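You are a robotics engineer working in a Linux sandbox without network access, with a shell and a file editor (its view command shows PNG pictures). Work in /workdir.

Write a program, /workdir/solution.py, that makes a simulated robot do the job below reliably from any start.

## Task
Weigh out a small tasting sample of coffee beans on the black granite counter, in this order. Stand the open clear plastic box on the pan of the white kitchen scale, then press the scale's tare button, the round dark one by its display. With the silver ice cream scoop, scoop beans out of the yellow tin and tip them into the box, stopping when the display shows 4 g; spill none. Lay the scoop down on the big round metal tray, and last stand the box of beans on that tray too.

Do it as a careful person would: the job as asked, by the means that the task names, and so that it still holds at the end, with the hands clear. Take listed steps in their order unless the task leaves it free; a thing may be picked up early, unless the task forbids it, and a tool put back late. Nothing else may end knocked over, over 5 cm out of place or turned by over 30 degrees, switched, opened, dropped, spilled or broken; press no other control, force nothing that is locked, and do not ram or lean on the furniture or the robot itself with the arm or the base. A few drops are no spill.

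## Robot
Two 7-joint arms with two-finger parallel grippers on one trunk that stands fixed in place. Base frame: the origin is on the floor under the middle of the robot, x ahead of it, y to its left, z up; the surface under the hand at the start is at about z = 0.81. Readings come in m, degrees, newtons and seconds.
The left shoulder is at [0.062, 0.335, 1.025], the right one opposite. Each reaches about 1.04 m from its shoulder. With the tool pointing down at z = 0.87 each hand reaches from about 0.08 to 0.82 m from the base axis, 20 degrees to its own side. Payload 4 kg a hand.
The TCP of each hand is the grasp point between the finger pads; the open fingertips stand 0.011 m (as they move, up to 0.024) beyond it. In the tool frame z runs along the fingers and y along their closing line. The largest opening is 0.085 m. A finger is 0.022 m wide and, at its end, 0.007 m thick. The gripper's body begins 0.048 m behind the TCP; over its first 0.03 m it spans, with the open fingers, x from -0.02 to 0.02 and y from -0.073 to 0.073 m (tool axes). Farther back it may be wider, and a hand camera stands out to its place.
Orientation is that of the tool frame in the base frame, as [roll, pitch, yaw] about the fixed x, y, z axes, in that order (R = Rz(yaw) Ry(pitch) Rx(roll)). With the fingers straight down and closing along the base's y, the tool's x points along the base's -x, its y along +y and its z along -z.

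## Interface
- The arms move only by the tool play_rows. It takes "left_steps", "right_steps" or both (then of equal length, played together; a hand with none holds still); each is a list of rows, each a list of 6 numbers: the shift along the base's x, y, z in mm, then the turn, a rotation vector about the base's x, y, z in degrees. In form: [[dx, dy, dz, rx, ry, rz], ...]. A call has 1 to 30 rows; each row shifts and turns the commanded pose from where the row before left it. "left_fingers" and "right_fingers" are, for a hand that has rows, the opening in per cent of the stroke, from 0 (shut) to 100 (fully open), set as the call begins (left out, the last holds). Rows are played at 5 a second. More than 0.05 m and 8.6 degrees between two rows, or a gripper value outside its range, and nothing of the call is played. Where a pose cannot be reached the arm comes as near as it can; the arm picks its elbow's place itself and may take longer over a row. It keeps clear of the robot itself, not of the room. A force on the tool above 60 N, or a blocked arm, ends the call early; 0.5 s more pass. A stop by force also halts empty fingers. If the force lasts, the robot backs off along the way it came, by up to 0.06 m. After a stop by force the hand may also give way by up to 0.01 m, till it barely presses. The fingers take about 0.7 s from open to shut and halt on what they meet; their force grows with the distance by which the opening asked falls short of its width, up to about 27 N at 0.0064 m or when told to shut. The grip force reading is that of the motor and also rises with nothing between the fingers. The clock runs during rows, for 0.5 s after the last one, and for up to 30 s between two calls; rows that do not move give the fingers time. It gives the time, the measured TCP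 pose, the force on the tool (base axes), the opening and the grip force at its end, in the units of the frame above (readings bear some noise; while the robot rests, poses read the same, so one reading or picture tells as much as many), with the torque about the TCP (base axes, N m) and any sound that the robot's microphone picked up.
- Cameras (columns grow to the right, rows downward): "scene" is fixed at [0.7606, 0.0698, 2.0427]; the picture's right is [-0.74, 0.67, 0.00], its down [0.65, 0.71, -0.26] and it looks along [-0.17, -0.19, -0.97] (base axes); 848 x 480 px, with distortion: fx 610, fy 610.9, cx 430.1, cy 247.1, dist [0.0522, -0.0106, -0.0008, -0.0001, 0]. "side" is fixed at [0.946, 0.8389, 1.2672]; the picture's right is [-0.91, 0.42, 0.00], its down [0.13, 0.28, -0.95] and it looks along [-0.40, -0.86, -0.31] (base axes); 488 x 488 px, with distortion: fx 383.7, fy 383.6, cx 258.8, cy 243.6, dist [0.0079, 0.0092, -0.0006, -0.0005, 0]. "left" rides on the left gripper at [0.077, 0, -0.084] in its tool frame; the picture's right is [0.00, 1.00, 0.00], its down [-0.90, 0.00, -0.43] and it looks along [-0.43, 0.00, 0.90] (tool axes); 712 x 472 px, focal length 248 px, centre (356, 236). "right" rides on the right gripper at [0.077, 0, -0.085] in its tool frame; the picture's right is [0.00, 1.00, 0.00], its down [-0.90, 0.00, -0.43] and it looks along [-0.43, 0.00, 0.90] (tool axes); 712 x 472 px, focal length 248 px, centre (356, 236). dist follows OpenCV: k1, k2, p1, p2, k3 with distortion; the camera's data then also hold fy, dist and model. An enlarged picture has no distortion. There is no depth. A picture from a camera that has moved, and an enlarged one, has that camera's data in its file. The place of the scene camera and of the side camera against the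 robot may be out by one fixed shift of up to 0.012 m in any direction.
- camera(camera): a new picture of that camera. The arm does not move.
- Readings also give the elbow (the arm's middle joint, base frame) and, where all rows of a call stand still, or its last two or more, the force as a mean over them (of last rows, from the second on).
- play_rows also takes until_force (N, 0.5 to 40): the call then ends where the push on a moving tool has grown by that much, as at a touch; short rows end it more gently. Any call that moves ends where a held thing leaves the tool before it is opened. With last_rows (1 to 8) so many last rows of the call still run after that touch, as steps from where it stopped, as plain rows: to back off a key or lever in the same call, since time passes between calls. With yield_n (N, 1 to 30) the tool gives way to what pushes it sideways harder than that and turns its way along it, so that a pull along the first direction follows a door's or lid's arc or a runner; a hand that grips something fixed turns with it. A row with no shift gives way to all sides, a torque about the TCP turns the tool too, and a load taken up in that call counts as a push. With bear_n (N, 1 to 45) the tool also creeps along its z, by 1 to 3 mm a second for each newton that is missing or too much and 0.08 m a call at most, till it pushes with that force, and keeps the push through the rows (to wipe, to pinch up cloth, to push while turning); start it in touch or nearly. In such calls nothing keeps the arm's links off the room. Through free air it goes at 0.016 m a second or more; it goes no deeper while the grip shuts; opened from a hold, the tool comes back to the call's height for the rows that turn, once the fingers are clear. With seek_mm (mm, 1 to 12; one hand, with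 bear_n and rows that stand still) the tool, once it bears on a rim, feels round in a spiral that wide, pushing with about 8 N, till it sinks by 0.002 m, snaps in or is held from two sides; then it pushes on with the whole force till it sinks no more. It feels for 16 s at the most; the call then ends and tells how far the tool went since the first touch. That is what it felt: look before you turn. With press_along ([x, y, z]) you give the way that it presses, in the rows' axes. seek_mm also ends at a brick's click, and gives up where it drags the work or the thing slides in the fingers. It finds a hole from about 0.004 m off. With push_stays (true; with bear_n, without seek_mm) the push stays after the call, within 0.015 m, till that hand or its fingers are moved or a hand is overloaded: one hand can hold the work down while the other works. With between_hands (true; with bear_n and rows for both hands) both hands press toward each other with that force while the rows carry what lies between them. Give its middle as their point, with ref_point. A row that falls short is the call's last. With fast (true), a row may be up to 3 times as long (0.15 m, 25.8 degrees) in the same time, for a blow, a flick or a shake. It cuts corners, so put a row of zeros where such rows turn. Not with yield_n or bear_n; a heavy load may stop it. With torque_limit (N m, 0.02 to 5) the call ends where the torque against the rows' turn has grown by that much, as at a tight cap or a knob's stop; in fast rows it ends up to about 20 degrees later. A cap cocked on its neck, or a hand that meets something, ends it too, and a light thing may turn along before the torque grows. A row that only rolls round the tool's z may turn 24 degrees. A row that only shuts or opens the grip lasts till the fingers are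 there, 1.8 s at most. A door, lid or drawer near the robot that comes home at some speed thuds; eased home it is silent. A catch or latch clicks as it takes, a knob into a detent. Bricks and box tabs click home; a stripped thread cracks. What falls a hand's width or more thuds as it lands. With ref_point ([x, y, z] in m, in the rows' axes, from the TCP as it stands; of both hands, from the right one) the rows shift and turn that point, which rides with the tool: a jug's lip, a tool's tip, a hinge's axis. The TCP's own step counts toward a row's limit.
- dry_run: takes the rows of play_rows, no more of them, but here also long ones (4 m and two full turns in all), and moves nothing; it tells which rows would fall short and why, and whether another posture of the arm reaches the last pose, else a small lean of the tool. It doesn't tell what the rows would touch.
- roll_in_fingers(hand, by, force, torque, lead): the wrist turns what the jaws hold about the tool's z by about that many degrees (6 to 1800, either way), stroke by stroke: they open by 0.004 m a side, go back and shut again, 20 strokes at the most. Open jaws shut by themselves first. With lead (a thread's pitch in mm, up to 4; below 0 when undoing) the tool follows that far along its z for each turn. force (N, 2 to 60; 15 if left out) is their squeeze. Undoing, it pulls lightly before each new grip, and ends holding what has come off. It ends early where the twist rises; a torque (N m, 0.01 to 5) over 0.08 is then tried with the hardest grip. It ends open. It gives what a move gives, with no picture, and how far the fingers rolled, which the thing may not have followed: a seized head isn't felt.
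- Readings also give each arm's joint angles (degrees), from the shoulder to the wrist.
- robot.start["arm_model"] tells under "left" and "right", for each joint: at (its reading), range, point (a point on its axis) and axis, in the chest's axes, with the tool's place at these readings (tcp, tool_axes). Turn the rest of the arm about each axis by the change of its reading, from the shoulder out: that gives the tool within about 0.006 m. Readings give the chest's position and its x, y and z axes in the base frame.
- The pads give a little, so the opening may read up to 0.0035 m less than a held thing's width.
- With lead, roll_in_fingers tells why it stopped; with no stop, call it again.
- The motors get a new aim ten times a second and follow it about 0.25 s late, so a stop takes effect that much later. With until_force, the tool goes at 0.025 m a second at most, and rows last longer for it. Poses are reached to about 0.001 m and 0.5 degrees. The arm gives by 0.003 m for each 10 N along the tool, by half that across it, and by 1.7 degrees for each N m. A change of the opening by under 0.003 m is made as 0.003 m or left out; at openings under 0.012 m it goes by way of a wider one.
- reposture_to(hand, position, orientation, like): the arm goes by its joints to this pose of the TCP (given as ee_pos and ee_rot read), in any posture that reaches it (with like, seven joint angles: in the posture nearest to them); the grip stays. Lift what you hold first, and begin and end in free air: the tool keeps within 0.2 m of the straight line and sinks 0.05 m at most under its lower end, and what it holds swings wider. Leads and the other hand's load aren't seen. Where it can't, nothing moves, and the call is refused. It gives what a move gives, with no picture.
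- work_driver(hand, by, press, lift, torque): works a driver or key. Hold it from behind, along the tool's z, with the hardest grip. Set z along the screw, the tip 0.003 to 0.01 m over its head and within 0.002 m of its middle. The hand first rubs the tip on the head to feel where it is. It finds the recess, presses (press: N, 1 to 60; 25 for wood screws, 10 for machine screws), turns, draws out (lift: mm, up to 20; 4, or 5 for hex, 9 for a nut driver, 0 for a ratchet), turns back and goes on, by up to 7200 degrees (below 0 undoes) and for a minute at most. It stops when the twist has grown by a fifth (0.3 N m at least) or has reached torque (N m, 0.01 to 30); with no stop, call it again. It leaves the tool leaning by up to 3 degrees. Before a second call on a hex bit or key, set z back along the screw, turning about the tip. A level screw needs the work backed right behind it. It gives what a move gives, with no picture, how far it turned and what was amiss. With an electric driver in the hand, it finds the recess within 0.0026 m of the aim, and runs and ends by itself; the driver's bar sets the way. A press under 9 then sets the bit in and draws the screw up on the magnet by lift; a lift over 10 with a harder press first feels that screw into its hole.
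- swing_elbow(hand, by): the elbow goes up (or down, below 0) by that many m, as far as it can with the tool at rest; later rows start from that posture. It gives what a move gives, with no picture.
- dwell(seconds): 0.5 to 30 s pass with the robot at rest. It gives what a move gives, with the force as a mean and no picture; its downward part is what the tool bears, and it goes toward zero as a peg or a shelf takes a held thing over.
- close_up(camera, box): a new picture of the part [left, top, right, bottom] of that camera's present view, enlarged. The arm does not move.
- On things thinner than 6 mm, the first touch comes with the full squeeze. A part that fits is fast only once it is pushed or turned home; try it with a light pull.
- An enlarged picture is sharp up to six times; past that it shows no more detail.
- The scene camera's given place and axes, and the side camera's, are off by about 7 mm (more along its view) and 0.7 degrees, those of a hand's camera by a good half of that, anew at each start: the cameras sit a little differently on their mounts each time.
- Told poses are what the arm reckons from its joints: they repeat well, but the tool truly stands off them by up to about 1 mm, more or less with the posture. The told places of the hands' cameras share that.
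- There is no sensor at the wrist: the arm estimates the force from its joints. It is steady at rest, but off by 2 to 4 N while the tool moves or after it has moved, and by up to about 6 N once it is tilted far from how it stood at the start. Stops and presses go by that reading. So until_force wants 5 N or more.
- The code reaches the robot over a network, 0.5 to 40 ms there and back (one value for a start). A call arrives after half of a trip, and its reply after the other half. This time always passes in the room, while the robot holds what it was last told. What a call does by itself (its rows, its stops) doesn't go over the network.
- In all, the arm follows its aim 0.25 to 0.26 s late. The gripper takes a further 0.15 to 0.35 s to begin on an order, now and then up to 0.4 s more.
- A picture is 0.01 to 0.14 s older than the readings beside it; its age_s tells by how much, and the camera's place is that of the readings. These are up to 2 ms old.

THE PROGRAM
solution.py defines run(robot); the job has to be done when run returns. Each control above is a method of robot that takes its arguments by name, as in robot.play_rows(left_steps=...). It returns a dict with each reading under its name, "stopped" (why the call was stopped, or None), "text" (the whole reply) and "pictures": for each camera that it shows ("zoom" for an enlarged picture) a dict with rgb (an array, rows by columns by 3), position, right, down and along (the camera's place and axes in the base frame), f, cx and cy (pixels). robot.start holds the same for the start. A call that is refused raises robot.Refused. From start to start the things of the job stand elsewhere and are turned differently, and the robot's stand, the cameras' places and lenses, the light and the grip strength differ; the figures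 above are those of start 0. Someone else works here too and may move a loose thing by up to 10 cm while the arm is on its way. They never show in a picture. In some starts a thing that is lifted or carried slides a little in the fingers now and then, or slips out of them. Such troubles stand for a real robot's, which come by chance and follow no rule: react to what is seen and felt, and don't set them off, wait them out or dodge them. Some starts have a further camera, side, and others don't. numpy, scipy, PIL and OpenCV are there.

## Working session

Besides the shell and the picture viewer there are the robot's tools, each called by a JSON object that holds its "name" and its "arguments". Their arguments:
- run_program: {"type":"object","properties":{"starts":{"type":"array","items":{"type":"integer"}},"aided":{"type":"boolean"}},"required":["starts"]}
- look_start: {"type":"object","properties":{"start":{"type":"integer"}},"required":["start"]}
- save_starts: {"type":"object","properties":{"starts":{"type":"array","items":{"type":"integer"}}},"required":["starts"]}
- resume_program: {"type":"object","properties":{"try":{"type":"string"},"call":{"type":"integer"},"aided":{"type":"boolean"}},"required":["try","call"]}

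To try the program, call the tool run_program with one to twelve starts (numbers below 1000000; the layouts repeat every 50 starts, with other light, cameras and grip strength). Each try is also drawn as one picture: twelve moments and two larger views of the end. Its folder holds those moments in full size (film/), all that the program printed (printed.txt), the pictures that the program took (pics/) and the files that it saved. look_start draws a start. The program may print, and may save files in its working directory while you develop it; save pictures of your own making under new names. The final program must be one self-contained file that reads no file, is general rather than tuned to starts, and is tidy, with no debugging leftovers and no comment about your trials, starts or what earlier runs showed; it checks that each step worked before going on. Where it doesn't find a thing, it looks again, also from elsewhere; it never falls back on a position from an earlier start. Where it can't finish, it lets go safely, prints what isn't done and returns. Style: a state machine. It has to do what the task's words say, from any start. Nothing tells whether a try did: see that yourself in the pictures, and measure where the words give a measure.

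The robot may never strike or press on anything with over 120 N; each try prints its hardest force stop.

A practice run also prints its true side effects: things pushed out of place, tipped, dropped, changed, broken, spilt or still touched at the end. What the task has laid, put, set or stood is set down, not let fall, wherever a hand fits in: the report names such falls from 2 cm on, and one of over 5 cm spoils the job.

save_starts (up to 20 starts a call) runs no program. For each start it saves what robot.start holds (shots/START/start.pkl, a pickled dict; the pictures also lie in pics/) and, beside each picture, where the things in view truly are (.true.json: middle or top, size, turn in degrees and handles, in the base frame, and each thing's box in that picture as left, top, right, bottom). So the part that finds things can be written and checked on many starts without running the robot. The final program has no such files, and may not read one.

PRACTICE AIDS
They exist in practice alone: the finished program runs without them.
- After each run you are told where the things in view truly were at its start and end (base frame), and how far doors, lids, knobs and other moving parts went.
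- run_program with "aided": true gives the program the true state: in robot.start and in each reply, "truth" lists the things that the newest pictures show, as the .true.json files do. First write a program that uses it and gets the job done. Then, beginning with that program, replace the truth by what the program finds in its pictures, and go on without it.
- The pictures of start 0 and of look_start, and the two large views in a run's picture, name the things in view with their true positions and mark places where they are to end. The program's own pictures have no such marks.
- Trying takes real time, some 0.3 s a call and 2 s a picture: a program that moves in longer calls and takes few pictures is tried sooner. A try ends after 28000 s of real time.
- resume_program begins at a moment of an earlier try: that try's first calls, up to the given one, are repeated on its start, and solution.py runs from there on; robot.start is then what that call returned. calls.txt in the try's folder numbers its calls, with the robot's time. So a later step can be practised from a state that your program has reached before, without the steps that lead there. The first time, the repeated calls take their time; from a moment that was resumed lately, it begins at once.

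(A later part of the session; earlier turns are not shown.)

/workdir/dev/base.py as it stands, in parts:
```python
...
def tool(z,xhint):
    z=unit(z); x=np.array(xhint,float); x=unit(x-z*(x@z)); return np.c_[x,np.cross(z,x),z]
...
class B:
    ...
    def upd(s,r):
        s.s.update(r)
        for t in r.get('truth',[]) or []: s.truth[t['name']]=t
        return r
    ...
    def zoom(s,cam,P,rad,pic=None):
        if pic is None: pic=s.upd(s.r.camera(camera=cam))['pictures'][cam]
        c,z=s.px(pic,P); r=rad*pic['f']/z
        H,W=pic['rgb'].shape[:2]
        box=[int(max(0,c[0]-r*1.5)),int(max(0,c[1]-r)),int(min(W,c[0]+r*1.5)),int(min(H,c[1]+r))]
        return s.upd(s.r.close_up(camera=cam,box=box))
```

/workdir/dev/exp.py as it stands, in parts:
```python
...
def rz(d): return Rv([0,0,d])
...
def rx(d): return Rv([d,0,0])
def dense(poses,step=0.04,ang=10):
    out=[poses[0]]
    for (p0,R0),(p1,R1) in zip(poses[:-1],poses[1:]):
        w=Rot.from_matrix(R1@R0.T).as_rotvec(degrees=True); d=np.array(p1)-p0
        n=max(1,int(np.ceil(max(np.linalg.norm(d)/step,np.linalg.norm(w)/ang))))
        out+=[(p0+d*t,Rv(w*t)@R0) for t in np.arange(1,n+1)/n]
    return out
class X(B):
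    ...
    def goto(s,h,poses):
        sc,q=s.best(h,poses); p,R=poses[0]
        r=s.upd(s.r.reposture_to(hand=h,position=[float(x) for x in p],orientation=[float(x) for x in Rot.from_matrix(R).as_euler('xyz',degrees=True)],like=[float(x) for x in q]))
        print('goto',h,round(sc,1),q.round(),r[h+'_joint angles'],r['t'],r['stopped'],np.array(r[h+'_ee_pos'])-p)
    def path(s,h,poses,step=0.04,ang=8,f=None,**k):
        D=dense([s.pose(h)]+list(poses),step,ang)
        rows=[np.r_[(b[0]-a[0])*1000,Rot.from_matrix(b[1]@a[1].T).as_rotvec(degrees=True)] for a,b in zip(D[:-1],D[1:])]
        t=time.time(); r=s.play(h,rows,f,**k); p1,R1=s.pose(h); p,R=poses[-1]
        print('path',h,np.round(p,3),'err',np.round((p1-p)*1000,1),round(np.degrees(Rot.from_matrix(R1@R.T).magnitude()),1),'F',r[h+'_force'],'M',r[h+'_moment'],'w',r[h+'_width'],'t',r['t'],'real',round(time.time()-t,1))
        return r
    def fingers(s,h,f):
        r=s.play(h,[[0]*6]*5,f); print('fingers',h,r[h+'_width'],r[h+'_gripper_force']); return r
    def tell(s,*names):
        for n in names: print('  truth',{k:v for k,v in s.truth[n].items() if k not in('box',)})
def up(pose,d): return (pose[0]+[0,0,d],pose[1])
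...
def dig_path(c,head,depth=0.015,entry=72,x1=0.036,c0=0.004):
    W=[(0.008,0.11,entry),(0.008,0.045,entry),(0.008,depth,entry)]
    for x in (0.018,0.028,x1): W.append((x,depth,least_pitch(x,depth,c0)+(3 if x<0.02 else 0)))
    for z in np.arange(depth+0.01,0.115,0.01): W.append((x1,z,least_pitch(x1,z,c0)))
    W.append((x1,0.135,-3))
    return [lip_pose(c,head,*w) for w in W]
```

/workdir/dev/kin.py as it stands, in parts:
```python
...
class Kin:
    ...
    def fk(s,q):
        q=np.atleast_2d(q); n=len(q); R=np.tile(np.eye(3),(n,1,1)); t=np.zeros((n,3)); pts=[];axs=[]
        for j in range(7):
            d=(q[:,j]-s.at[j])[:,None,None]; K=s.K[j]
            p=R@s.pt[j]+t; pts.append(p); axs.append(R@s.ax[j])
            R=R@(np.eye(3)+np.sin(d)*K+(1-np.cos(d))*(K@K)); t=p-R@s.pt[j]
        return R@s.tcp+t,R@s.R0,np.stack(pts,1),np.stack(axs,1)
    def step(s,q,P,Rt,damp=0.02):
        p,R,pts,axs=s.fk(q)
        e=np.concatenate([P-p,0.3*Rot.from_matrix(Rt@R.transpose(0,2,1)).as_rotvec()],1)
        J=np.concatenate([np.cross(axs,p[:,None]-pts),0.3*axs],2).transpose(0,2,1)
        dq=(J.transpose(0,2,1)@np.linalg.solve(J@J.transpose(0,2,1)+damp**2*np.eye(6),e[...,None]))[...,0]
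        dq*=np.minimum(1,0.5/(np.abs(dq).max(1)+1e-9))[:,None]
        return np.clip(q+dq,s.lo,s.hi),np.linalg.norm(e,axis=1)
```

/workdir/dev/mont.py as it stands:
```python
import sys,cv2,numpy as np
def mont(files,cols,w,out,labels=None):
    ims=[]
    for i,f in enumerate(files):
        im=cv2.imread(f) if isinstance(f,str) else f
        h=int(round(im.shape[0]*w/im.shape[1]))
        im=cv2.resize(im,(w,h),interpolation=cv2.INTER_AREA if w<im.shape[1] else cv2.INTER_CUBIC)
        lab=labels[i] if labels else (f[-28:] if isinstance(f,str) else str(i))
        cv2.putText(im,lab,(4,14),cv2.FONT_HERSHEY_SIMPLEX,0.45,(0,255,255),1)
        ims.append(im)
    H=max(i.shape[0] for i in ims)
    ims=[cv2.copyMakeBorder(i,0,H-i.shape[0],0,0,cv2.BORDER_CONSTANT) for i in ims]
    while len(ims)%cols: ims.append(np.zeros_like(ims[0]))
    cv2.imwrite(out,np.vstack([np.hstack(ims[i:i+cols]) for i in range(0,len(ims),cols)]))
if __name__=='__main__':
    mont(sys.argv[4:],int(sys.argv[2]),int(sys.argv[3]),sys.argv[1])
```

View /workdir/runs/008_start13/film.png

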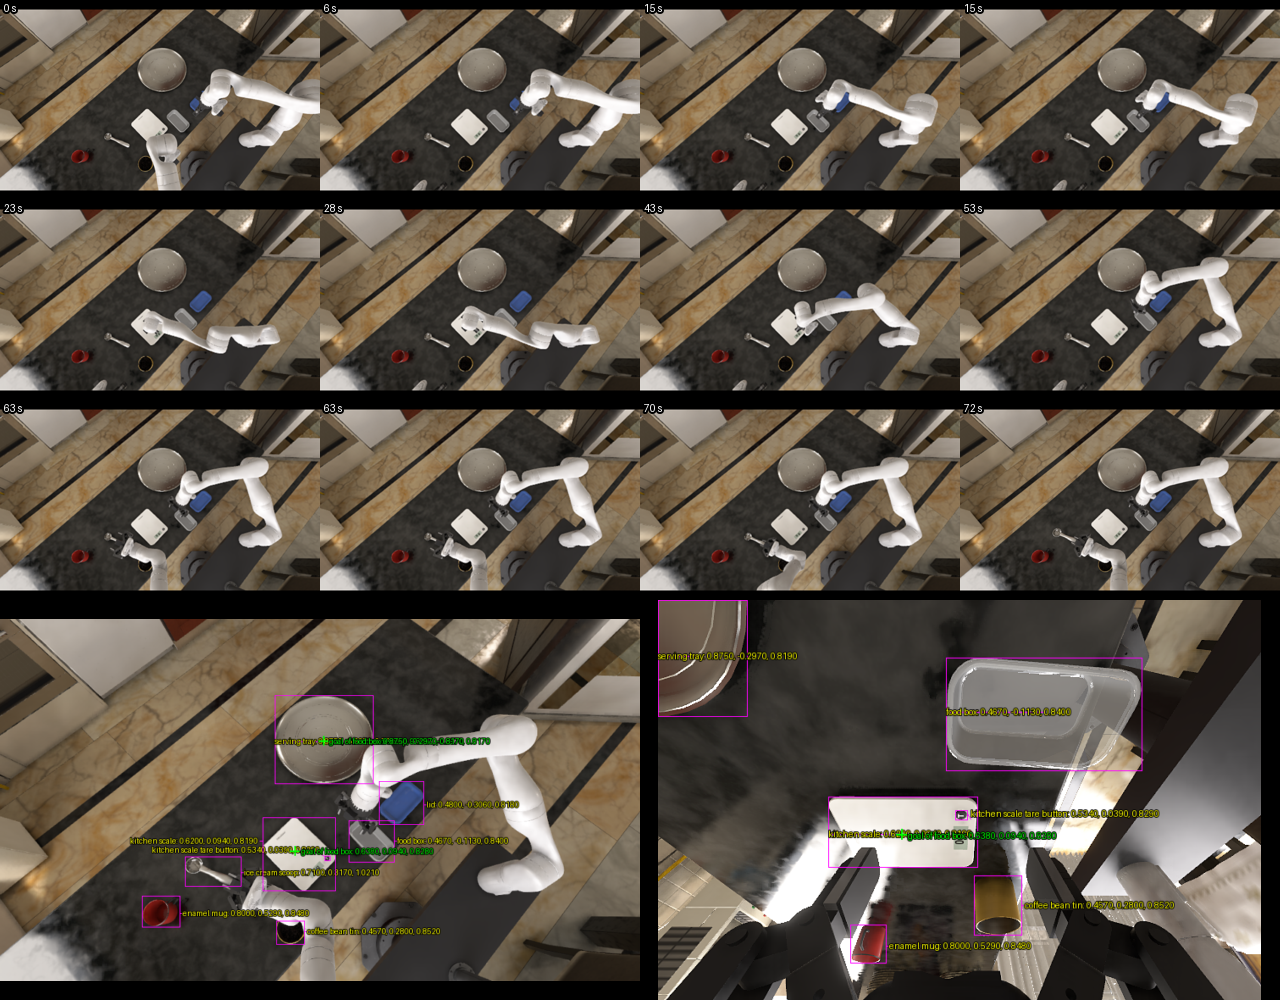

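```bash
cd /workdir; cat > solution.py <<'E'
import sys; sys.path.insert(0,'/workdir/dev')
from exp import *
def run(robot):
    print(robot.start.keys())
    b=X(robot); T=b.truth
    b.upd(robot.dwell(seconds=0.5)); b.upd(robot.camera(camera='scene'))
    tin=np.array([0.457,0.28,0.852])
    box=np.array(T['food box']['centre']); pan=np.array(T['kitchen scale pan']['top']); btn=np.array([0.534,0.039,0.831])
    def bg(c,yaw,z):
        R=rz(yaw); return (np.array([c[0],c[1],z+0.061-0.008])+R@[0,0.042,0],R@rx(-7)@tool([0,0,-1],[-1,0,0]))
    yaw=T['food box']['yaw']-180; g=bg(box,yaw,Z); d=bg(pan,-90,0.828)
    b.goto('right',[up(g,0.12),g,up(g,0.06),up(d,0.04),d])
    b.path('right',[g],f=40); b.fingers('right',0)
    b.path('right',[up(g,0.06)]); b.zoom('right',box+[0,0,0.06],0.12); b.tell('food box')
    b.path('right',[up(d,0.04),up(d,0.012)]); b.path('right',[up(d,-0.004)],step=0.002,until_force=7)
    b.fingers('right',40); b.path('right',[up(d,0.1)],f=40)
    t=(btn+[0,0,0.024],tool([0,0,-1],[0,-1,0]))
    b.path('right',[up(t,0.13)],f=0)
    b.path('right',[up(t,0.002)])
    b.path('right',[up(t,-0.008)],step=0.002,until_force=8); b.path('right',[up(t,0.1)])
    b.path('right',[(np.array([0.54,-0.06,1.0]),tool([0.0,0.05,-1],[0,-1,0]))],f=100); b.zoom('right',pan,0.12)
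    D=dig_path(tin,-75)
    b.goto('left',[up(D[0],0.05)]+D)
    b.path('left',D[:2]); b.zoom('left',tin,0.06); b.tell('ice cream scoop','coffee bean tin')
    b.path('left',D[2:3],step=0.005); b.zoom('left',tin,0.06); b.tell('ice cream scoop','coffee bean tin')
    b.path('left',D[3:6],step=0.008,ang=3); b.zoom('left',tin,0.06); b.tell('ice cream scoop','coffee bean tin')
    b.path('left',D[6:10],step=0.008,ang=3); b.zoom('left',tin,0.06); b.tell('ice cream scoop','coffee bean tin')
    b.path('left',D[10:],step=0.008,ang=3); b.zoom('left',tin+[0,0,0.09],0.04); b.tell('ice cream scoop','coffee bean tin')
    print(T.keys())
E
```

```text
(no output)
```

{"name": "resume_program", "arguments": {"try": "runs/008_start13", "call": 26, "aided": true}}

```text
start 13: the program crashed; ended at 72 s after 3 calls; force stops 0; side effects: ice cream scoop is still touched; picture: runs/009_start13/film.png
truly, at the start (base frame, m): food box middle [0.498, -0.069, 0.84], turned 177.0 degrees; kitchen scale pan top [0.638, 0.094, 0.828], turned -90.0 degrees; kitchen scale tare button middle [0.534, 0.039, 0.829], slid to -0.0 (shut 0.0, open 0.002); ice cream scoop middle [0.709, 0.317, 0.823], turned 21.0 degrees; coffee bean tin middle [0.459, 0.279, 0.852], turned 180.0 degrees; serving tray middle [0.875, -0.297, 0.819], turned 44.0 degrees; kitchen scale middle [0.62, 0.094, 0.819], turned -90.0 degrees; lid middle [0.48, -0.306, 0.818], turned -90.0 degrees
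truly, at the end (base frame, m): food box middle [0.467, -0.113, 0.84], turned 176.0 degrees; kitchen scale pan top [0.638, 0.094, 0.828], turned -90.0 degrees; kitchen scale tare button middle [0.534, 0.039, 0.829], slid to -0.0 (shut 0.0, open 0.002); ice cream scoop middle [0.71, 0.317, 1.021], turned 21.0 degrees; coffee bean tin middle [0.457, 0.28, 0.852], turned 179.0 degrees; serving tray middle [0.875, -0.297, 0.819], turned 44.0 degrees; kitchen scale middle [0.62, 0.094, 0.819], turned -90.0 degrees; lid middle [0.48, -0.306, 0.818], turned -90.0 degrees; enamel mug middle [0.8, 0.529, 0.848], turned -90.0 degrees
truly, parts that move: kitchen scale tare button slides from 0 (shut) to 2 (open) mm: -0 at the start, -0 to 1.5 on the way, -0 at the end
dict_keys(['stopped', 'text', 't', 'left_ee_pos', 'left_ee_rot', 'left_force', 'left_moment', 'left_width', 'left_gripper_force', 'left_joint angles', 'left_elbow', 'right_ee_pos', 'right_ee_rot', 'right_force', 'right_moment', 'right_width', 'right_gripper_force', 'right_joint angles', 'right_elbow', "left joints allow a turn about the tool's z of", 'chest position', 'chest axes', 'truth', 'pictures', 'arm_model'])
Traceback (most recent call last):
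  File "solution.py", line 12, in run
    b.goto('right',[up(g,0.12),g,up(g,0.06),up(d,0.04),d])
    ~~~~~~^^^^^^^^^^^^^^^^^^^^^^^^^^^^^^^^^^^^^^^^^^^^^^^^
  File "/workdir/dev/exp.py", line 35, in goto
    r=s.upd(s.r.reposture_to(hand=h,position=[float(x) for x in p],orientation=[float(x) for x in Rot.from_matrix(R).as_euler('xyz',degrees=True)],like=[float(x) for x in q]))
            ~~~~~~~~~~~~~~~~^^^^^^^^^^^^^^^^^^^^^^^^^^^^^^^^^^^^^^^^^^^^^^^^^^^^^^^^^^^^^^^^^^^^^^^^^^^^^^^^^^^^^^^^^^^^^^^^^^^^^^^^^^^^^^^^^^^^^^^^^^^^^^^^^^^^^^^^^^^^^^^^^^
Refused: it found no way there; nothing moved
```

```bash
cd /workdir; cat > solution.py <<'E'
import time
def run(robot):
    def tm(name,f):
        t=time.time(); r=f(); print(name,round(time.time()-t,2),'sim',r.get('t'),end='; ')
    print(time.strftime('%X'))
    tm('dwell2',lambda: robot.dwell(seconds=2))
    tm('dwell2',lambda: robot.dwell(seconds=2))
    tm('rows',lambda: robot.play_rows(left_steps=[[0,10,5,0,0,0]]*8,right_steps=[[0,-10,5,0,0,0]]*8))
    tm('fast',lambda: robot.play_rows(left_steps=[[0,0,0,0,0,-24]]*4,fast=True))
    tm('cam',lambda: robot.camera(camera='left'))
    tm('zoom',lambda: robot.close_up(camera='left',box=[200,100,500,300]))
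    tm('dry',lambda: robot.dry_run(left_steps=[[0,10,5,0,0,0]]*8))
    time.sleep(2)
    tm('cam after sleep2',lambda: robot.camera(camera='left'))
    print(time.strftime('%X'))
E
uptime
```

```text
 13:48:33 up  1:12,  0 users,  load average: 0.00, 0.00, 0.00
```

{"name": "run_program", "arguments": {"starts": [0,1,2,3,4,5], "aided": true}}

```text
start 0: the program ran to its end; ended at 12 s after 8 calls; force stops 0; side effects: none; picture: runs/010_start0/film.png
truly, at the start (base frame, m): food box middle [0.5, -0.296, 0.84], turned -90.0 degrees; kitchen scale pan top [0.638, -0.096, 0.828], turned -90.0 degrees; kitchen scale tare button middle [0.534, -0.151, 0.829], slid to -0.0 (shut 0.0, open 0.002); ice cream scoop middle [0.484, 0.248, 0.823], turned 31.0 degrees; coffee bean tin middle [0.793, 0.08, 0.852], turned -91.0 degrees; serving tray middle [0.848, -0.439, 0.819], turned 95.0 degrees; lid middle [0.48, -0.496, 0.818], turned -90.0 degrees; kitchen scale middle [0.62, -0.096, 0.819], turned -90.0 degrees
truly, at the end (base frame, m): food box middle [0.5, -0.296, 0.84], turned -90.0 degrees; kitchen scale pan top [0.638, -0.096, 0.828], turned -90.0 degrees; kitchen scale tare button middle [0.534, -0.151, 0.829], slid to -0.0 (shut 0.0, open 0.002); ice cream scoop middle [0.484, 0.248, 0.823], turned 31.0 degrees; coffee bean tin middle [0.793, 0.08, 0.852], turned -91.0 degrees; serving tray middle [0.848, -0.439, 0.819], turned 95.0 degrees; lid middle [0.48, -0.496, 0.818], turned -90.0 degrees; kitchen scale middle [0.62, -0.096, 0.819], turned -90.0 degrees
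truly, parts that move: kitchen scale tare button slides from 0 (shut) to 2 (open) mm: -0 at the start, -0 to -0 on the way, -0 at the end
13:52:05
dwell2 4.29 sim 2.5; dwell2 4.04 sim 5.0; rows 5.0 sim 7.2; fast 5.69 sim 9.6; cam 1.24 sim None; zoom 1.01 sim None; dry 0.33 sim None; cam after sleep2 3.62 sim None; 13:52:32

start 1: the program ran to its end; ended at 12 s after 8 calls; force stops 0; side effects: none; picture: runs/010_start1/film.png
truly, at the start (base frame, m): food box middle [0.5, -0.056, 0.84], turned -90.0 degrees; kitchen scale pan top [0.638, 0.144, 0.828], turned -90.0 degrees; kitchen scale tare button middle [0.534, 0.089, 0.829], slid to -0.0 (shut 0.0, open 0.002); ice cream scoop middle [0.483, 0.375, 0.823], turned 133.0 degrees; coffee bean tin middle [0.813, 0.205, 0.852], turned 34.0 degrees; serving tray middle [0.829, -0.202, 0.819], turned 161.0 degrees; lid middle [0.48, -0.256, 0.818], turned -90.0 degrees; kitchen scale middle [0.62, 0.144, 0.819], turned -90.0 degrees
truly, at the end (base frame, m): food box middle [0.5, -0.056, 0.84], turned -90.0 degrees; kitchen scale pan top [0.638, 0.144, 0.828], turned -90.0 degrees; kitchen scale tare button middle [0.534, 0.089, 0.829], slid to -0.0 (shut 0.0, open 0.002); ice cream scoop middle [0.483, 0.375, 0.823], turned 133.0 degrees; coffee bean tin middle [0.813, 0.205, 0.852], turned 34.0 degrees; serving tray middle [0.829, -0.202, 0.819], turned 161.0 degrees; lid middle [0.48, -0.256, 0.818], turned -90.0 degrees; kitchen scale middle [0.62, 0.144, 0.819], turned -90.0 degrees
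truly, parts that move: kitchen scale tare button slides from 0 (shut) to 2 (open) mm: -0 at the start, -0 to -0 on the way, -0 at the end
13:50:50
dwell2 3.68 sim 2.5; dwell2 3.4 sim 5.1; rows 5.03 sim 7.2; fast 5.33 sim 10.0; cam 1.4 sim None; zoom 1.11 sim None; dry 0.46 sim None; cam after sleep2 5.43 sim None; 13:51:18

start 2: the program ran to its end; ended at 11 s after 8 calls; force stops 0; side effects: none; picture: runs/010_start2/film.png
truly, at the start (base frame, m): food box middle [0.415, -0.095, 0.84], turned -13.0 degrees; kitchen scale pan top [0.588, 0.11, 0.828], turned -90.0 degrees; kitchen scale tare button middle [0.484, 0.055, 0.829], slid to -0.0 (shut 0.0, open 0.002); ice cream scoop middle [0.612, 0.672, 0.823], turned 83.0 degrees; coffee bean tin middle [0.422, 0.34, 0.852], turned 48.0 degrees; serving tray middle [0.84, -0.396, 0.819], turned -115.0 degrees; lid middle [0.43, -0.29, 0.818], turned -90.0 degrees; kitchen scale middle [0.57, 0.11, 0.819], turned -90.0 degrees
truly, at the end (base frame, m): food box middle [0.415, -0.095, 0.84], turned -13.0 degrees; kitchen scale pan top [0.588, 0.11, 0.828], turned -90.0 degrees; kitchen scale tare button middle [0.484, 0.055, 0.829], slid to -0.0 (shut 0.0, open 0.002); ice cream scoop middle [0.612, 0.672, 0.823], turned 83.0 degrees; coffee bean tin middle [0.422, 0.34, 0.852], turned 48.0 degrees; serving tray middle [0.84, -0.396, 0.819], turned -115.0 degrees; lid middle [0.43, -0.29, 0.818], turned -90.0 degrees; kitchen scale middle [0.57, 0.11, 0.819], turned -90.0 degrees; enamel mug middle [0.75, 0.545, 0.848], turned -90.0 degrees
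truly, parts that move: kitchen scale tare button slides from 0 (shut) to 2 (open) mm: -0 at the start, -0 to -0 on the way, -0 at the end
13:50:50
dwell2 3.54 sim 2.5; dwell2 3.38 sim 5.0; rows 4.56 sim 7.2; fast 3.32 sim 9.2; cam 1.4 sim None; zoom 1.19 sim None; dry 0.39 sim None; cam after sleep2 5.12 sim None; 13:51:15

start 3: the program ran to its end; ended at 12 s after 8 calls; force stops 0; side effects: none; picture: runs/010_start3/film.png
truly, at the start (base frame, m): food box middle [0.41, -0.152, 0.84], turned -42.0 degrees; kitchen scale pan top [0.667, 0.0, 0.828], turned -90.0 degrees; kitchen scale tare button middle [0.563, -0.055, 0.829], slid to -0.0 (shut 0.0, open 0.002); ice cream scoop middle [0.673, 0.379, 0.823], turned 127.0 degrees; coffee bean tin middle [0.507, 0.388, 0.852], turned 51.0 degrees; serving tray middle [0.876, -0.364, 0.819], turned -80.0 degrees; kitchen scale middle [0.649, 0.0, 0.819], turned -90.0 degrees; lid middle [0.509, -0.4, 0.818], turned -90.0 degrees
truly, at the end (base frame, m): food box middle [0.41, -0.152, 0.84], turned -42.0 degrees; kitchen scale pan top [0.667, 0.0, 0.828], turned -90.0 degrees; kitchen scale tare button middle [0.563, -0.055, 0.829], slid to -0.0 (shut 0.0, open 0.002); ice cream scoop middle [0.673, 0.379, 0.823], turned 127.0 degrees; coffee bean tin middle [0.507, 0.388, 0.852], turned 51.0 degrees; serving tray middle [0.876, -0.364, 0.819], turned -80.0 degrees; lid middle [0.509, -0.4, 0.818], turned -90.0 degrees; kitchen scale middle [0.649, 0.0, 0.819], turned -90.0 degrees
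truly, parts that move: kitchen scale tare button slides from 0 (shut) to 2 (open) mm: -0 at the start, -0 to -0 on the way, -0 at the end
13:50:50
dwell2 3.85 sim 2.6; dwell2 3.03 sim 5.1; rows 4.67 sim 7.2; fast 4.63 sim 9.5; cam 1.5 sim None; zoom 0.99 sim None; dry 0.31 sim None; cam after sleep2 4.9 sim None; 13:51:16

start 4: the program ran to its end; ended at 11 s after 8 calls; force stops 0; side effects: none; picture: runs/010_start4/film.png
truly, at the start (base frame, m): food box middle [0.396, -0.012, 0.84], turned -154.0 degrees; kitchen scale pan top [0.588, 0.196, 0.828], turned -90.0 degrees; kitchen scale tare button middle [0.484, 0.141, 0.829], slid to -0.0 (shut 0.0, open 0.002); ice cream scoop middle [0.453, 0.555, 0.823], turned -123.0 degrees; coffee bean tin middle [0.595, 0.353, 0.852], turned 162.0 degrees; serving tray middle [0.779, -0.291, 0.819], turned 112.0 degrees; lid middle [0.43, -0.204, 0.818], turned -90.0 degrees; kitchen scale middle [0.57, 0.196, 0.819], turned -90.0 degrees
truly, at the end (base frame, m): food box middle [0.396, -0.012, 0.84], turned -154.0 degrees; kitchen scale pan top [0.588, 0.196, 0.828], turned -90.0 degrees; kitchen scale tare button middle [0.484, 0.141, 0.829], slid to -0.0 (shut 0.0, open 0.002); ice cream scoop middle [0.453, 0.555, 0.823], turned -123.0 degrees; coffee bean tin middle [0.595, 0.353, 0.852], turned 162.0 degrees; serving tray middle [0.779, -0.291, 0.819], turned 112.0 degrees; lid middle [0.43, -0.204, 0.818], turned -90.0 degrees; kitchen scale middle [0.57, 0.196, 0.819], turned -90.0 degrees
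truly, parts that move: kitchen scale tare button slides from 0 (shut) to 2 (open) mm: -0 at the start, -0 to -0 on the way, -0 at the end
13:51:59
dwell2 3.43 sim 2.5; dwell2 2.92 sim 5.1; rows 5.42 sim 7.2; fast 2.66 sim 8.6; cam 1.35 sim None; zoom 1.2 sim None; dry 0.43 sim None; cam after sleep2 4.13 sim None; 13:52:22

start 5: the program ran to its end; ended at 12 s after 8 calls; force stops 0; side effects: none; picture: runs/010_start5/film.png
truly, at the start (base frame, m): food box middle [0.478, -0.076, 0.84], turned -9.0 degrees; kitchen scale pan top [0.588, 0.113, 0.828], turned -90.0 degrees; kitchen scale tare button middle [0.484, 0.058, 0.829], slid to -0.0 (shut 0.0, open 0.002); ice cream scoop middle [0.429, 0.535, 0.823], turned 93.0 degrees; coffee bean tin middle [0.491, 0.303, 0.852], turned -100.0 degrees; serving tray middle [0.856, -0.252, 0.819], turned 168.0 degrees; kitchen scale middle [0.57, 0.113, 0.819], turned -90.0 degrees; lid middle [0.43, -0.287, 0.818], turned -90.0 degrees
truly, at the end (base frame, m): food box middle [0.478, -0.076, 0.84], turned -9.0 degrees; kitchen scale pan top [0.588, 0.113, 0.828], turned -90.0 degrees; kitchen scale tare button middle [0.484, 0.058, 0.829], slid to -0.0 (shut 0.0, open 0.002); ice cream scoop middle [0.429, 0.535, 0.823], turned 93.0 degrees; coffee bean tin middle [0.491, 0.303, 0.852], turned -100.0 degrees; serving tray middle [0.856, -0.252, 0.819], turned 168.0 degrees; lid middle [0.43, -0.287, 0.818], turned -90.0 degrees; kitchen scale middle [0.57, 0.113, 0.819], turned -90.0 degrees; enamel mug middle [0.75, 0.548, 0.848], turned -90.0 degrees
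truly, parts that move: kitchen scale tare button slides from 0 (shut) to 2 (open) mm: -0 at the start, -0 to -0 on the way, -0 at the end
13:50:49
dwell2 3.2 sim 2.6; dwell2 3.71 sim 5.1; rows 4.56 sim 7.2; fast 4.77 sim 10.0; cam 1.4 sim None; zoom 1.09 sim None; dry 0.4 sim None; cam after sleep2 4.16 sim None; 13:51:14
```

```bash
uptime; cd /workdir; for d in $(ls -d runs/* | tail -6); do cat $d/printed.txt; done
```

```text
 13:52:49 up  1:16,  0 users,  load average: 0.00, 0.00, 0.00
13:52:05
dwell2 4.29 sim 2.5; dwell2 4.04 sim 5.0; rows 5.0 sim 7.2; fast 5.69 sim 9.6; cam 1.24 sim None; zoom 1.01 sim None; dry 0.33 sim None; cam after sleep2 3.62 sim None; 13:52:32
13:50:50
dwell2 3.68 sim 2.5; dwell2 3.4 sim 5.1; rows 5.03 sim 7.2; fast 5.33 sim 10.0; cam 1.4 sim None; zoom 1.11 sim None; dry 0.46 sim None; cam after sleep2 5.43 sim None; 13:51:18
13:50:50
dwell2 3.54 sim 2.5; dwell2 3.38 sim 5.0; rows 4.56 sim 7.2; fast 3.32 sim 9.2; cam 1.4 sim None; zoom 1.19 sim None; dry 0.39 sim None; cam after sleep2 5.12 sim None; 13:51:15
13:50:50
dwell2 3.85 sim 2.6; dwell2 3.03 sim 5.1; rows 4.67 sim 7.2; fast 4.63 sim 9.5; cam 1.5 sim None; zoom 0.99 sim None; dry 0.31 sim None; cam after sleep2 4.9 sim None; 13:51:16
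13:51:59
dwell2 3.43 sim 2.5; dwell2 2.92 sim 5.1; rows 5.42 sim 7.2; fast 2.66 sim 8.6; cam 1.35 sim None; zoom 1.2 sim None; dry 0.43 sim None; cam after sleep2 4.13 sim None; 13:52:22
13:50:49
dwell2 3.2 sim 2.6; dwell2 3.71 sim 5.1; rows 4.56 sim 7.2; fast 4.77 sim 10.0; cam 1.4 sim None; zoom 1.09 sim None; dry 0.4 sim None; cam after sleep2 4.16 sim None; 13:51:14
```

```bash
cd /workdir; cat >> dev/exp.py <<'E'
def sim(b,h,poses,q=None):
    k=b.k[h]; q=np.radians([b.s[h+'_joint angles']]) if q is None else q
    p,R,_,_=k.fk(q); sc=1e3
    for p,R in dense([(p[0],R[0])]+list(poses),0.03,8)[1:]:
        for i in range(3): q,e=k.step(q,p,R)
        sc=min(sc,np.degrees(np.minimum(q-k.lo,k.hi-q)).min()-1e3*max(0,e[0]-0.003))
    return round(float(sc),1),np.degrees(q[0]).round()
E
cat > solution.py <<'E'
import sys; sys.path.insert(0,'/workdir/dev')
from exp import *
def run(robot):
    b=X(robot); T=b.truth
    tin=np.array([0.457,0.28,0.852])
    box=np.array([0.467,-0.113,0.84]); pan=np.array([0.638,0.094,0.828]); btn=np.array([0.534,0.039,0.831])
    def bg(c,yaw,z,s):
        R=rz(yaw); return (np.array([c[0],c[1],z+0.061-0.008])+R@[0,0.042,0],R@rx(-7)@tool([0,0,-1],[s,0,0]))
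    t=(btn+[0,0,0.024],tool([0,0,-1],[0,-1,0]))
    C=[]
    for yaw in (176,-4):
        for y2 in (90,-90):
            for s in (1,-1):
                g=bg(box,yaw,Z,s); d=bg(pan,y2,0.828,s)
                C.append((sim(b,'right',[up(g,0.12),g,up(g,0.06),up(d,0.04),d,up(d,0.1),up(t,0.13),t])[0],yaw,y2,s))
    print(C); _,yaw,y2,s=max(C); g=bg(box,yaw,Z,s); d=bg(pan,y2,0.828,s)
    b.path('right',[up(g,0.12),g],f=40); b.fingers('right',0)
    b.path('right',[up(g,0.06)]); b.zoom('right',box+[0,0,0.06],0.12); b.tell('food box')
    b.path('right',[up(d,0.04),up(d,0.012)]); b.path('right',[up(d,-0.004)],step=0.002,until_force=7)
    b.fingers('right',40); b.path('right',[up(d,0.1)],f=40)
    b.path('right',[up(t,0.13),up(t,0.002)],f=0)
    b.path('right',[up(t,-0.008)],step=0.002,until_force=8)
    b.path('right',[up(t,0.1),(np.array([0.54,-0.06,1.0]),tool([0.0,0.05,-1],[0,-1,0]))]); b.zoom('right',pan,0.12)
    C=[(sim(b,'left',[up(dig_path(tin,h)[0],0.05)]+dig_path(tin,h))[0],h) for h in (-90,-75,-60,45,60,75,90)]; print(C)
    D=dig_path(tin,max(C)[1])
    b.path('left',[up(D[0],0.05)]+D[:2]); b.zoom('left',tin,0.06); b.tell('ice cream scoop','coffee bean tin')
    b.path('left',D[2:3],step=0.005); b.zoom('left',tin,0.06); b.tell('ice cream scoop','coffee bean tin')
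    b.path('left',D[3:6],step=0.008,ang=3); b.zoom('left',tin,0.06); b.tell('ice cream scoop','coffee bean tin')
    b.path('left',D[6:10],step=0.008,ang=3); b.zoom('left',tin,0.06); b.tell('ice cream scoop','coffee bean tin')
    b.path('left',D[10:],step=0.008,ang=3); b.zoom('left',tin+[0,0,0.09],0.04); b.tell('ice cream scoop','coffee bean tin')
    print(T.keys())
E
```

```text
(no output)
```

{"name": "resume_program", "arguments": {"try": "runs/008_start13", "call": 26, "aided": true}}

```text
start 13: the program ran to its end; ended at 106 s after 29 calls; force stops 0; side effects: spilled 9 ml or g; ice cream scoop is still touched; something was spilt; picture: runs/011_start13/film.png
truly, at the start (base frame, m): food box middle [0.498, -0.069, 0.84], turned 177.0 degrees; kitchen scale pan top [0.638, 0.094, 0.828], turned -90.0 degrees; kitchen scale tare button middle [0.534, 0.039, 0.829], slid to -0.0 (shut 0.0, open 0.002); ice cream scoop middle [0.709, 0.317, 0.823], turned 21.0 degrees; coffee bean tin middle [0.459, 0.279, 0.852], turned 180.0 degrees; serving tray middle [0.875, -0.297, 0.819], turned 44.0 degrees; kitchen scale middle [0.62, 0.094, 0.819], turned -90.0 degrees; lid middle [0.48, -0.306, 0.818], turned -90.0 degrees
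truly, at the end (base frame, m): food box middle [0.635, 0.093, 0.858], turned -89.0 degrees; kitchen scale pan top [0.638, 0.094, 0.828], turned -90.0 degrees; kitchen scale tare button middle [0.534, 0.039, 0.829], slid to -0.0 (shut 0.0, open 0.002); ice cream scoop middle [0.415, 0.237, 0.932], turned 45.0 degrees; coffee bean tin middle [0.459, 0.283, 0.852], turned 179.0 degrees; serving tray middle [0.875, -0.297, 0.819], turned 44.0 degrees; kitchen scale middle [0.62, 0.094, 0.819], turned -90.0 degrees; lid middle [0.48, -0.306, 0.818], turned -90.0 degrees
truly, parts that move: kitchen scale tare button slides from 0 (shut) to 2 (open) mm: -0 at the start, -0 to 1.5 on the way, -0 at the end
, 75), (-17.4, 90)]
path left [0.429 0.252 0.999] err [-0.3  0.3 -0.5] 0.3 F [0.8, -0.8, -1.7] M [-0.02, 0.27, 0.1] w 0.0266 t 96.0 real 21.5
  truth {'name': 'ice cream scoop', 'centre': [0.435, 0.259, 0.943], 'size': [0.19, 0.048, 0.026], 'yaw': 45.0, 'tilt': 71, 'foot_top_z': [0.849, 1.037], 'handles': [[0.425, 0.249, 0.983]]}
  truth {'name': 'coffee bean tin', 'centre': [0.457, 0.28, 0.852], 'size': [0.09, 0.09, 0.085], 'yaw': 179.0, 'tilt': 0, 'foot_top_z': [0.81, 0.895]}
path left [0.429 0.252 0.969] err [0.1 1.  0.8] 0.4 F [0.6, 0.5, -1.2] M [-0.07, 0.0, 0.08] w 0.0266 t 97.8 real 18.6
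  truth {'name': 'ice cream scoop', 'centre': [0.436, 0.259, 0.915], 'size': [0.19, 0.048, 0.026], 'yaw': 44.0, 'tilt': 72, 'foot_top_z': [0.82, 1.009], 'handles': [[0.426, 0.25, 0.955]]}
  truth {'name': 'coffee bean tin', 'centre': [0.457, 0.28, 0.852], 'size': [0.09, 0.09, 0.085], 'yaw': 179.0, 'tilt': 0, 'foot_top_z': [0.81, 0.895]}
path left [0.418 0.241 0.945] err [ 0.4 -0.5 -0. ] 0.3 F [-0.4, -0.9, -1.3] M [0.09, -0.1, 0.16] w 0.0266 t 99.9 real 22.5
  truth {'name': 'ice cream scoop', 'centre': [0.437, 0.259, 0.896], 'size': [0.19, 0.048, 0.026], 'yaw': 45.0, 'tilt': 52, 'foot_top_z': [0.813, 0.979], 'handles': [[0.418, 0.241, 0.93]]}
  truth {'name': 'coffee bean tin', 'centre': [0.459, 0.282, 0.852], 'size': [0.09, 0.09, 0.085], 'yaw': 179.0, 'tilt': 0, 'foot_top_z': [0.81, 0.895]}
path left [0.393 0.216 0.949] err [ 0.   0.4 -0.6] 0.3 F [-0.5, 0.0, -2.2] M [-0.1, -0.02, 0.0] w 0.0266 t 102.0 real 21.7
  truth {'name': 'ice cream scoop', 'centre': [0.423, 0.246, 0.911], 'size': [0.19, 0.048, 0.026], 'yaw': 45.0, 'tilt': 33, 'foot_top_z': [0.848, 0.974], 'handles': [[0.397, 0.221, 0.934]]}
  truth {'name': 'coffee bean tin', 'centre': [0.459, 0.283, 0.852], 'size': [0.09, 0.09, 0.085], 'yaw': 179.0, 'tilt': 0, 'foot_top_z': [0.81, 0.895]}
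path left [0.376 0.199 0.936] err [-0.6 -0.7  0.3] 0.1 F [-0.8, 0.3, -1.1] M [-0.24, 0.16, -0.08] w 0.0266 t 105.8 real 34.2
  truth {'name': 'ice cream scoop', 'centre': [0.415, 0.237, 0.932], 'size': [0.19, 0.048, 0.026], 'yaw': 45.0, 'tilt': 4, 'foot_top_z': [0.913, 0.95], 'handles': [[0.384, 0.207, 0.929]]}
  truth {'name': 'coffee bean tin', 'centre': [0.459, 0.283, 0.852], 'size': [0.09, 0.09, 0.085], 'yaw': 179.0, 'tilt': 0, 'foot_top_z': [0.81, 0.895]}
dict_keys(['food box', 'kitchen scale pan', 'kitchen scale tare button', 'ice cream scoop', 'coffee bean tin', 'serving tray', 'kitchen scale', 'lid', 'enamel mug'])
```

```bash
cd /workdir; d=$(ls -d runs/* | tail -1); cut -c1-260 $d/printed.txt | head -12; cat $d/calls.txt | tr '\n' ';'; python3 dev/mont.py /tmp/m1.png 4 480 $(ls $d/pics/*zoom.png | tail -7)
```

```text
[(-659.2, 176, 90, 1), (19.0, 176, 90, -1), (-355.5, 176, -90, 1), (-903.2, 176, -90, -1), (-180.4, -4, 90, 1), (20.6, -4, 90, -1), (-397.0, -4, -90, 1), (-252.3, -4, -90, -1)]
path right [ 0.47  -0.071  0.863] err [ 0.4 -0.4  0.1] 0.3 F [-0.9, 0.2, 0.1] M [-0.08, -0.22, 0.06] w 0.0344 t 74.9 real 27.1
fingers right 0.0067 28.7
path right [ 0.47  -0.071  0.923] err [0.1 0.2 0.4] 0.1 F [-2.0, 0.1, -1.5] M [-0.17, -0.28, 0.04] w 0.0067 t 78.0 real 2.4
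  truth {'name': 'food box', 'centre': [0.466, -0.112, 0.901], 'size': [0.162, 0.09, 0.061], 'yaw': 176.0, 'tilt': 1, 'foot_top_z': [0.87, 0.933]}
path right [0.596 0.094 0.893] err [-0.1 -0.4  0. ] 0.2 F [-1.0, 0.2, -1.4] M [-0.17, -0.11, -0.02] w 0.0078 t 81.3 real 8.8
path right [0.596 0.094 0.877] err [-0.5 -0.5 -0.3] 0.3 F [0.2, -0.1, -1.1] M [-0.06, 0.09, 0.18] w 0.0078 t 83.6 real 6.6
fingers right 0.0344 0.0
path right [0.596 0.094 0.981] err [ 0.4 -0.3  0.1] 0.3 F [-1.2, 0.2, -0.4] M [-0.06, -0.19, -0.03] w 0.0344 t 86.6 real 4.6
path right [0.534 0.039 0.857] err [ 0.4  0.2 -0.2] 0.3 F [-2.6, 0.0, -0.2] M [0.06, -0.48, 0.11] w 0.0 t 88.5 real 9.9
stopped stopped in row 5 (right hand): the force on the tool changed by as much as was asked; the commanded pose now lies on the row's line, as far along as the tool got
path right [0.534 0.039 0.847] err [0.5 0.2 5.4] 0.2 F [-2.2, -0.2, 1.8] M [-0.01, -0.48, 0.13] w 0.0 t 90.3 real 10.3
1 6.1 s reposture_to;2 15.1 s reposture_to;3 16.4 s play_rows;4 18.5 s play_rows;5 19.4 s play_rows;6 19.4 s camera;7 19.4 s close_up;8 22.5 s play_rows;9 25.0 s play_rows;10 27.1 s play_rows;11 28.4 s play_rows;12 30.5 s play_rows;13 43.3 s reposture_to;14 44.4 s play_rows;15 46.3 s play_rows;16 47.4 s play_rows;17 52.6 s reposture_to;18 55.4 s play_rows;19 55.4 s camera;20 55.4 s close_up;21 63.2 s reposture_to;22 64.5 s play_rows;23 66.0 s play_rows;24 68.1 s play_rows;25 69.7 s play_rows;26 71.2 s play_rows;27 74.9 s play_rows;28 77.0 s play_rows;29 78.0 s play_rows;30 78.0 s camera;31 78.0 s close_up;32 81.3 s play_rows;33 83.6 s play_rows;34 85.5 s play_rows;35 86.6 s play_rows;36 88.5 s play_rows;37 90.3 s play_rows;38 92.0 s play_rows;39 92.0 s camera;40 92.0 s close_up;41 96.0 s play_rows;42 96.0 s camera;43 96.0 s close_up;44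 97.8 s play_rows;45 97.8 s camera;46 97.8 s close_up;47 99.9 s play_rows;48 99.9 s camera;49 99.9 s close_up;50 102.0 s play_rows;51 102.0 s camera;52 102.1 s close_up;53 105.8 s play_rows;54 105.8 s camera;55 105.8 s close_up;
```

View /tmp/m1.png

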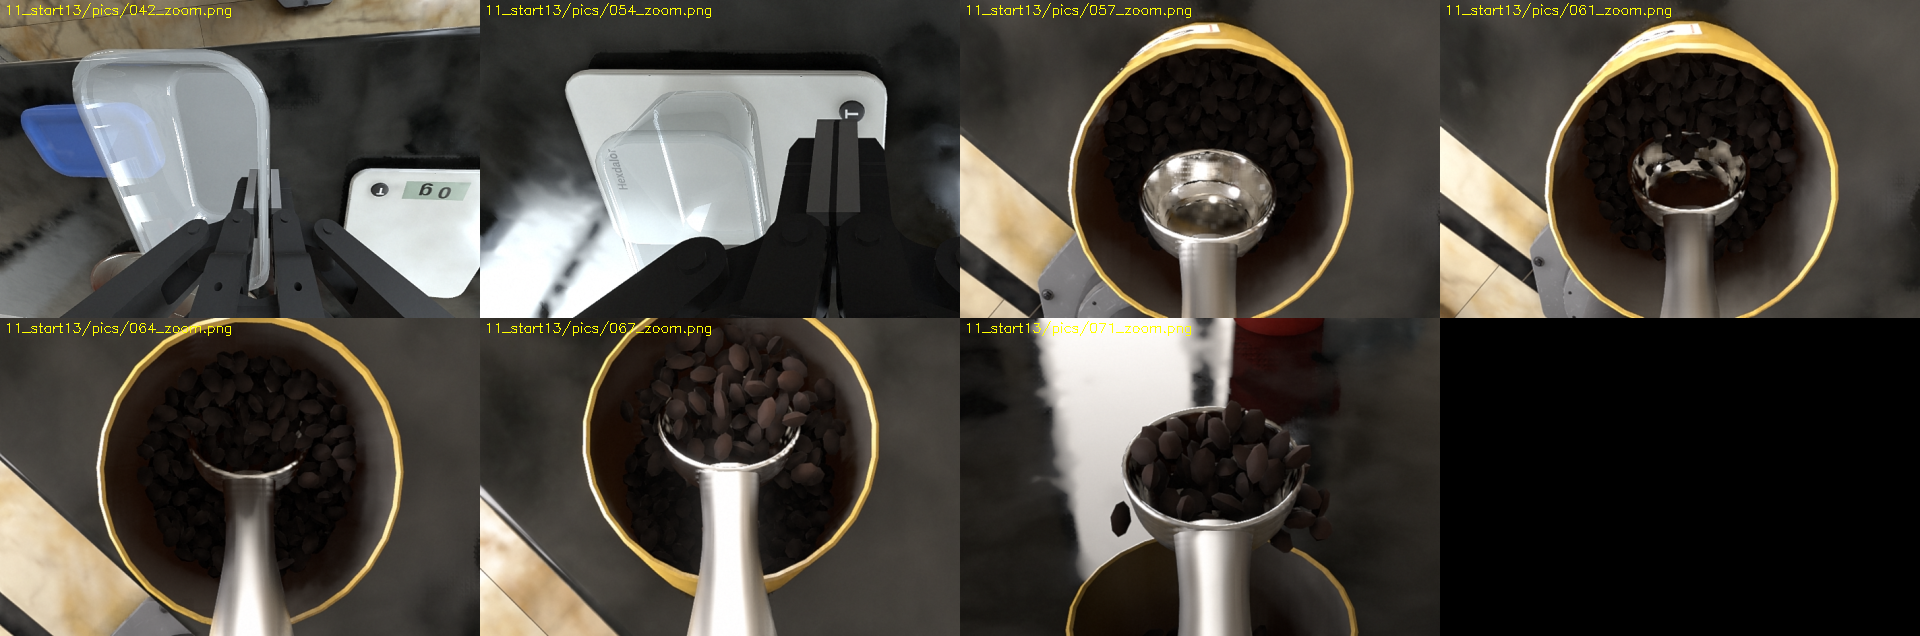

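```bash
cd /workdir; d=runs/011_start13; ls $d/film; python3 - <<'E'
import cv2,numpy as np
d='runs/011_start13/'
g=lambda im:(255*(im/255.)**0.6).astype(np.uint8)
a=g(cv2.imread(d+'pics/071_zoom.png')); b=g(cv2.imread(d+'pics/067_zoom.png')); c=cv2.imread(d+'pics/070_left.png')
f=cv2.imread(d+'film.png')[600:,:640]
f=cv2.resize(f,(712,472))
cv2.imwrite('/tmp/m1.png',np.vstack([np.hstack([b,a]),np.hstack([g(c),f])]))
E
```

```text
00_70s.png
01_75s.png
02_75s.png
03_81s.png
04_87s.png
05_87s.png
06_92s.png
07_92s.png
08_98s.png
09_106s.png
10_106s.png
11_106s.png
```

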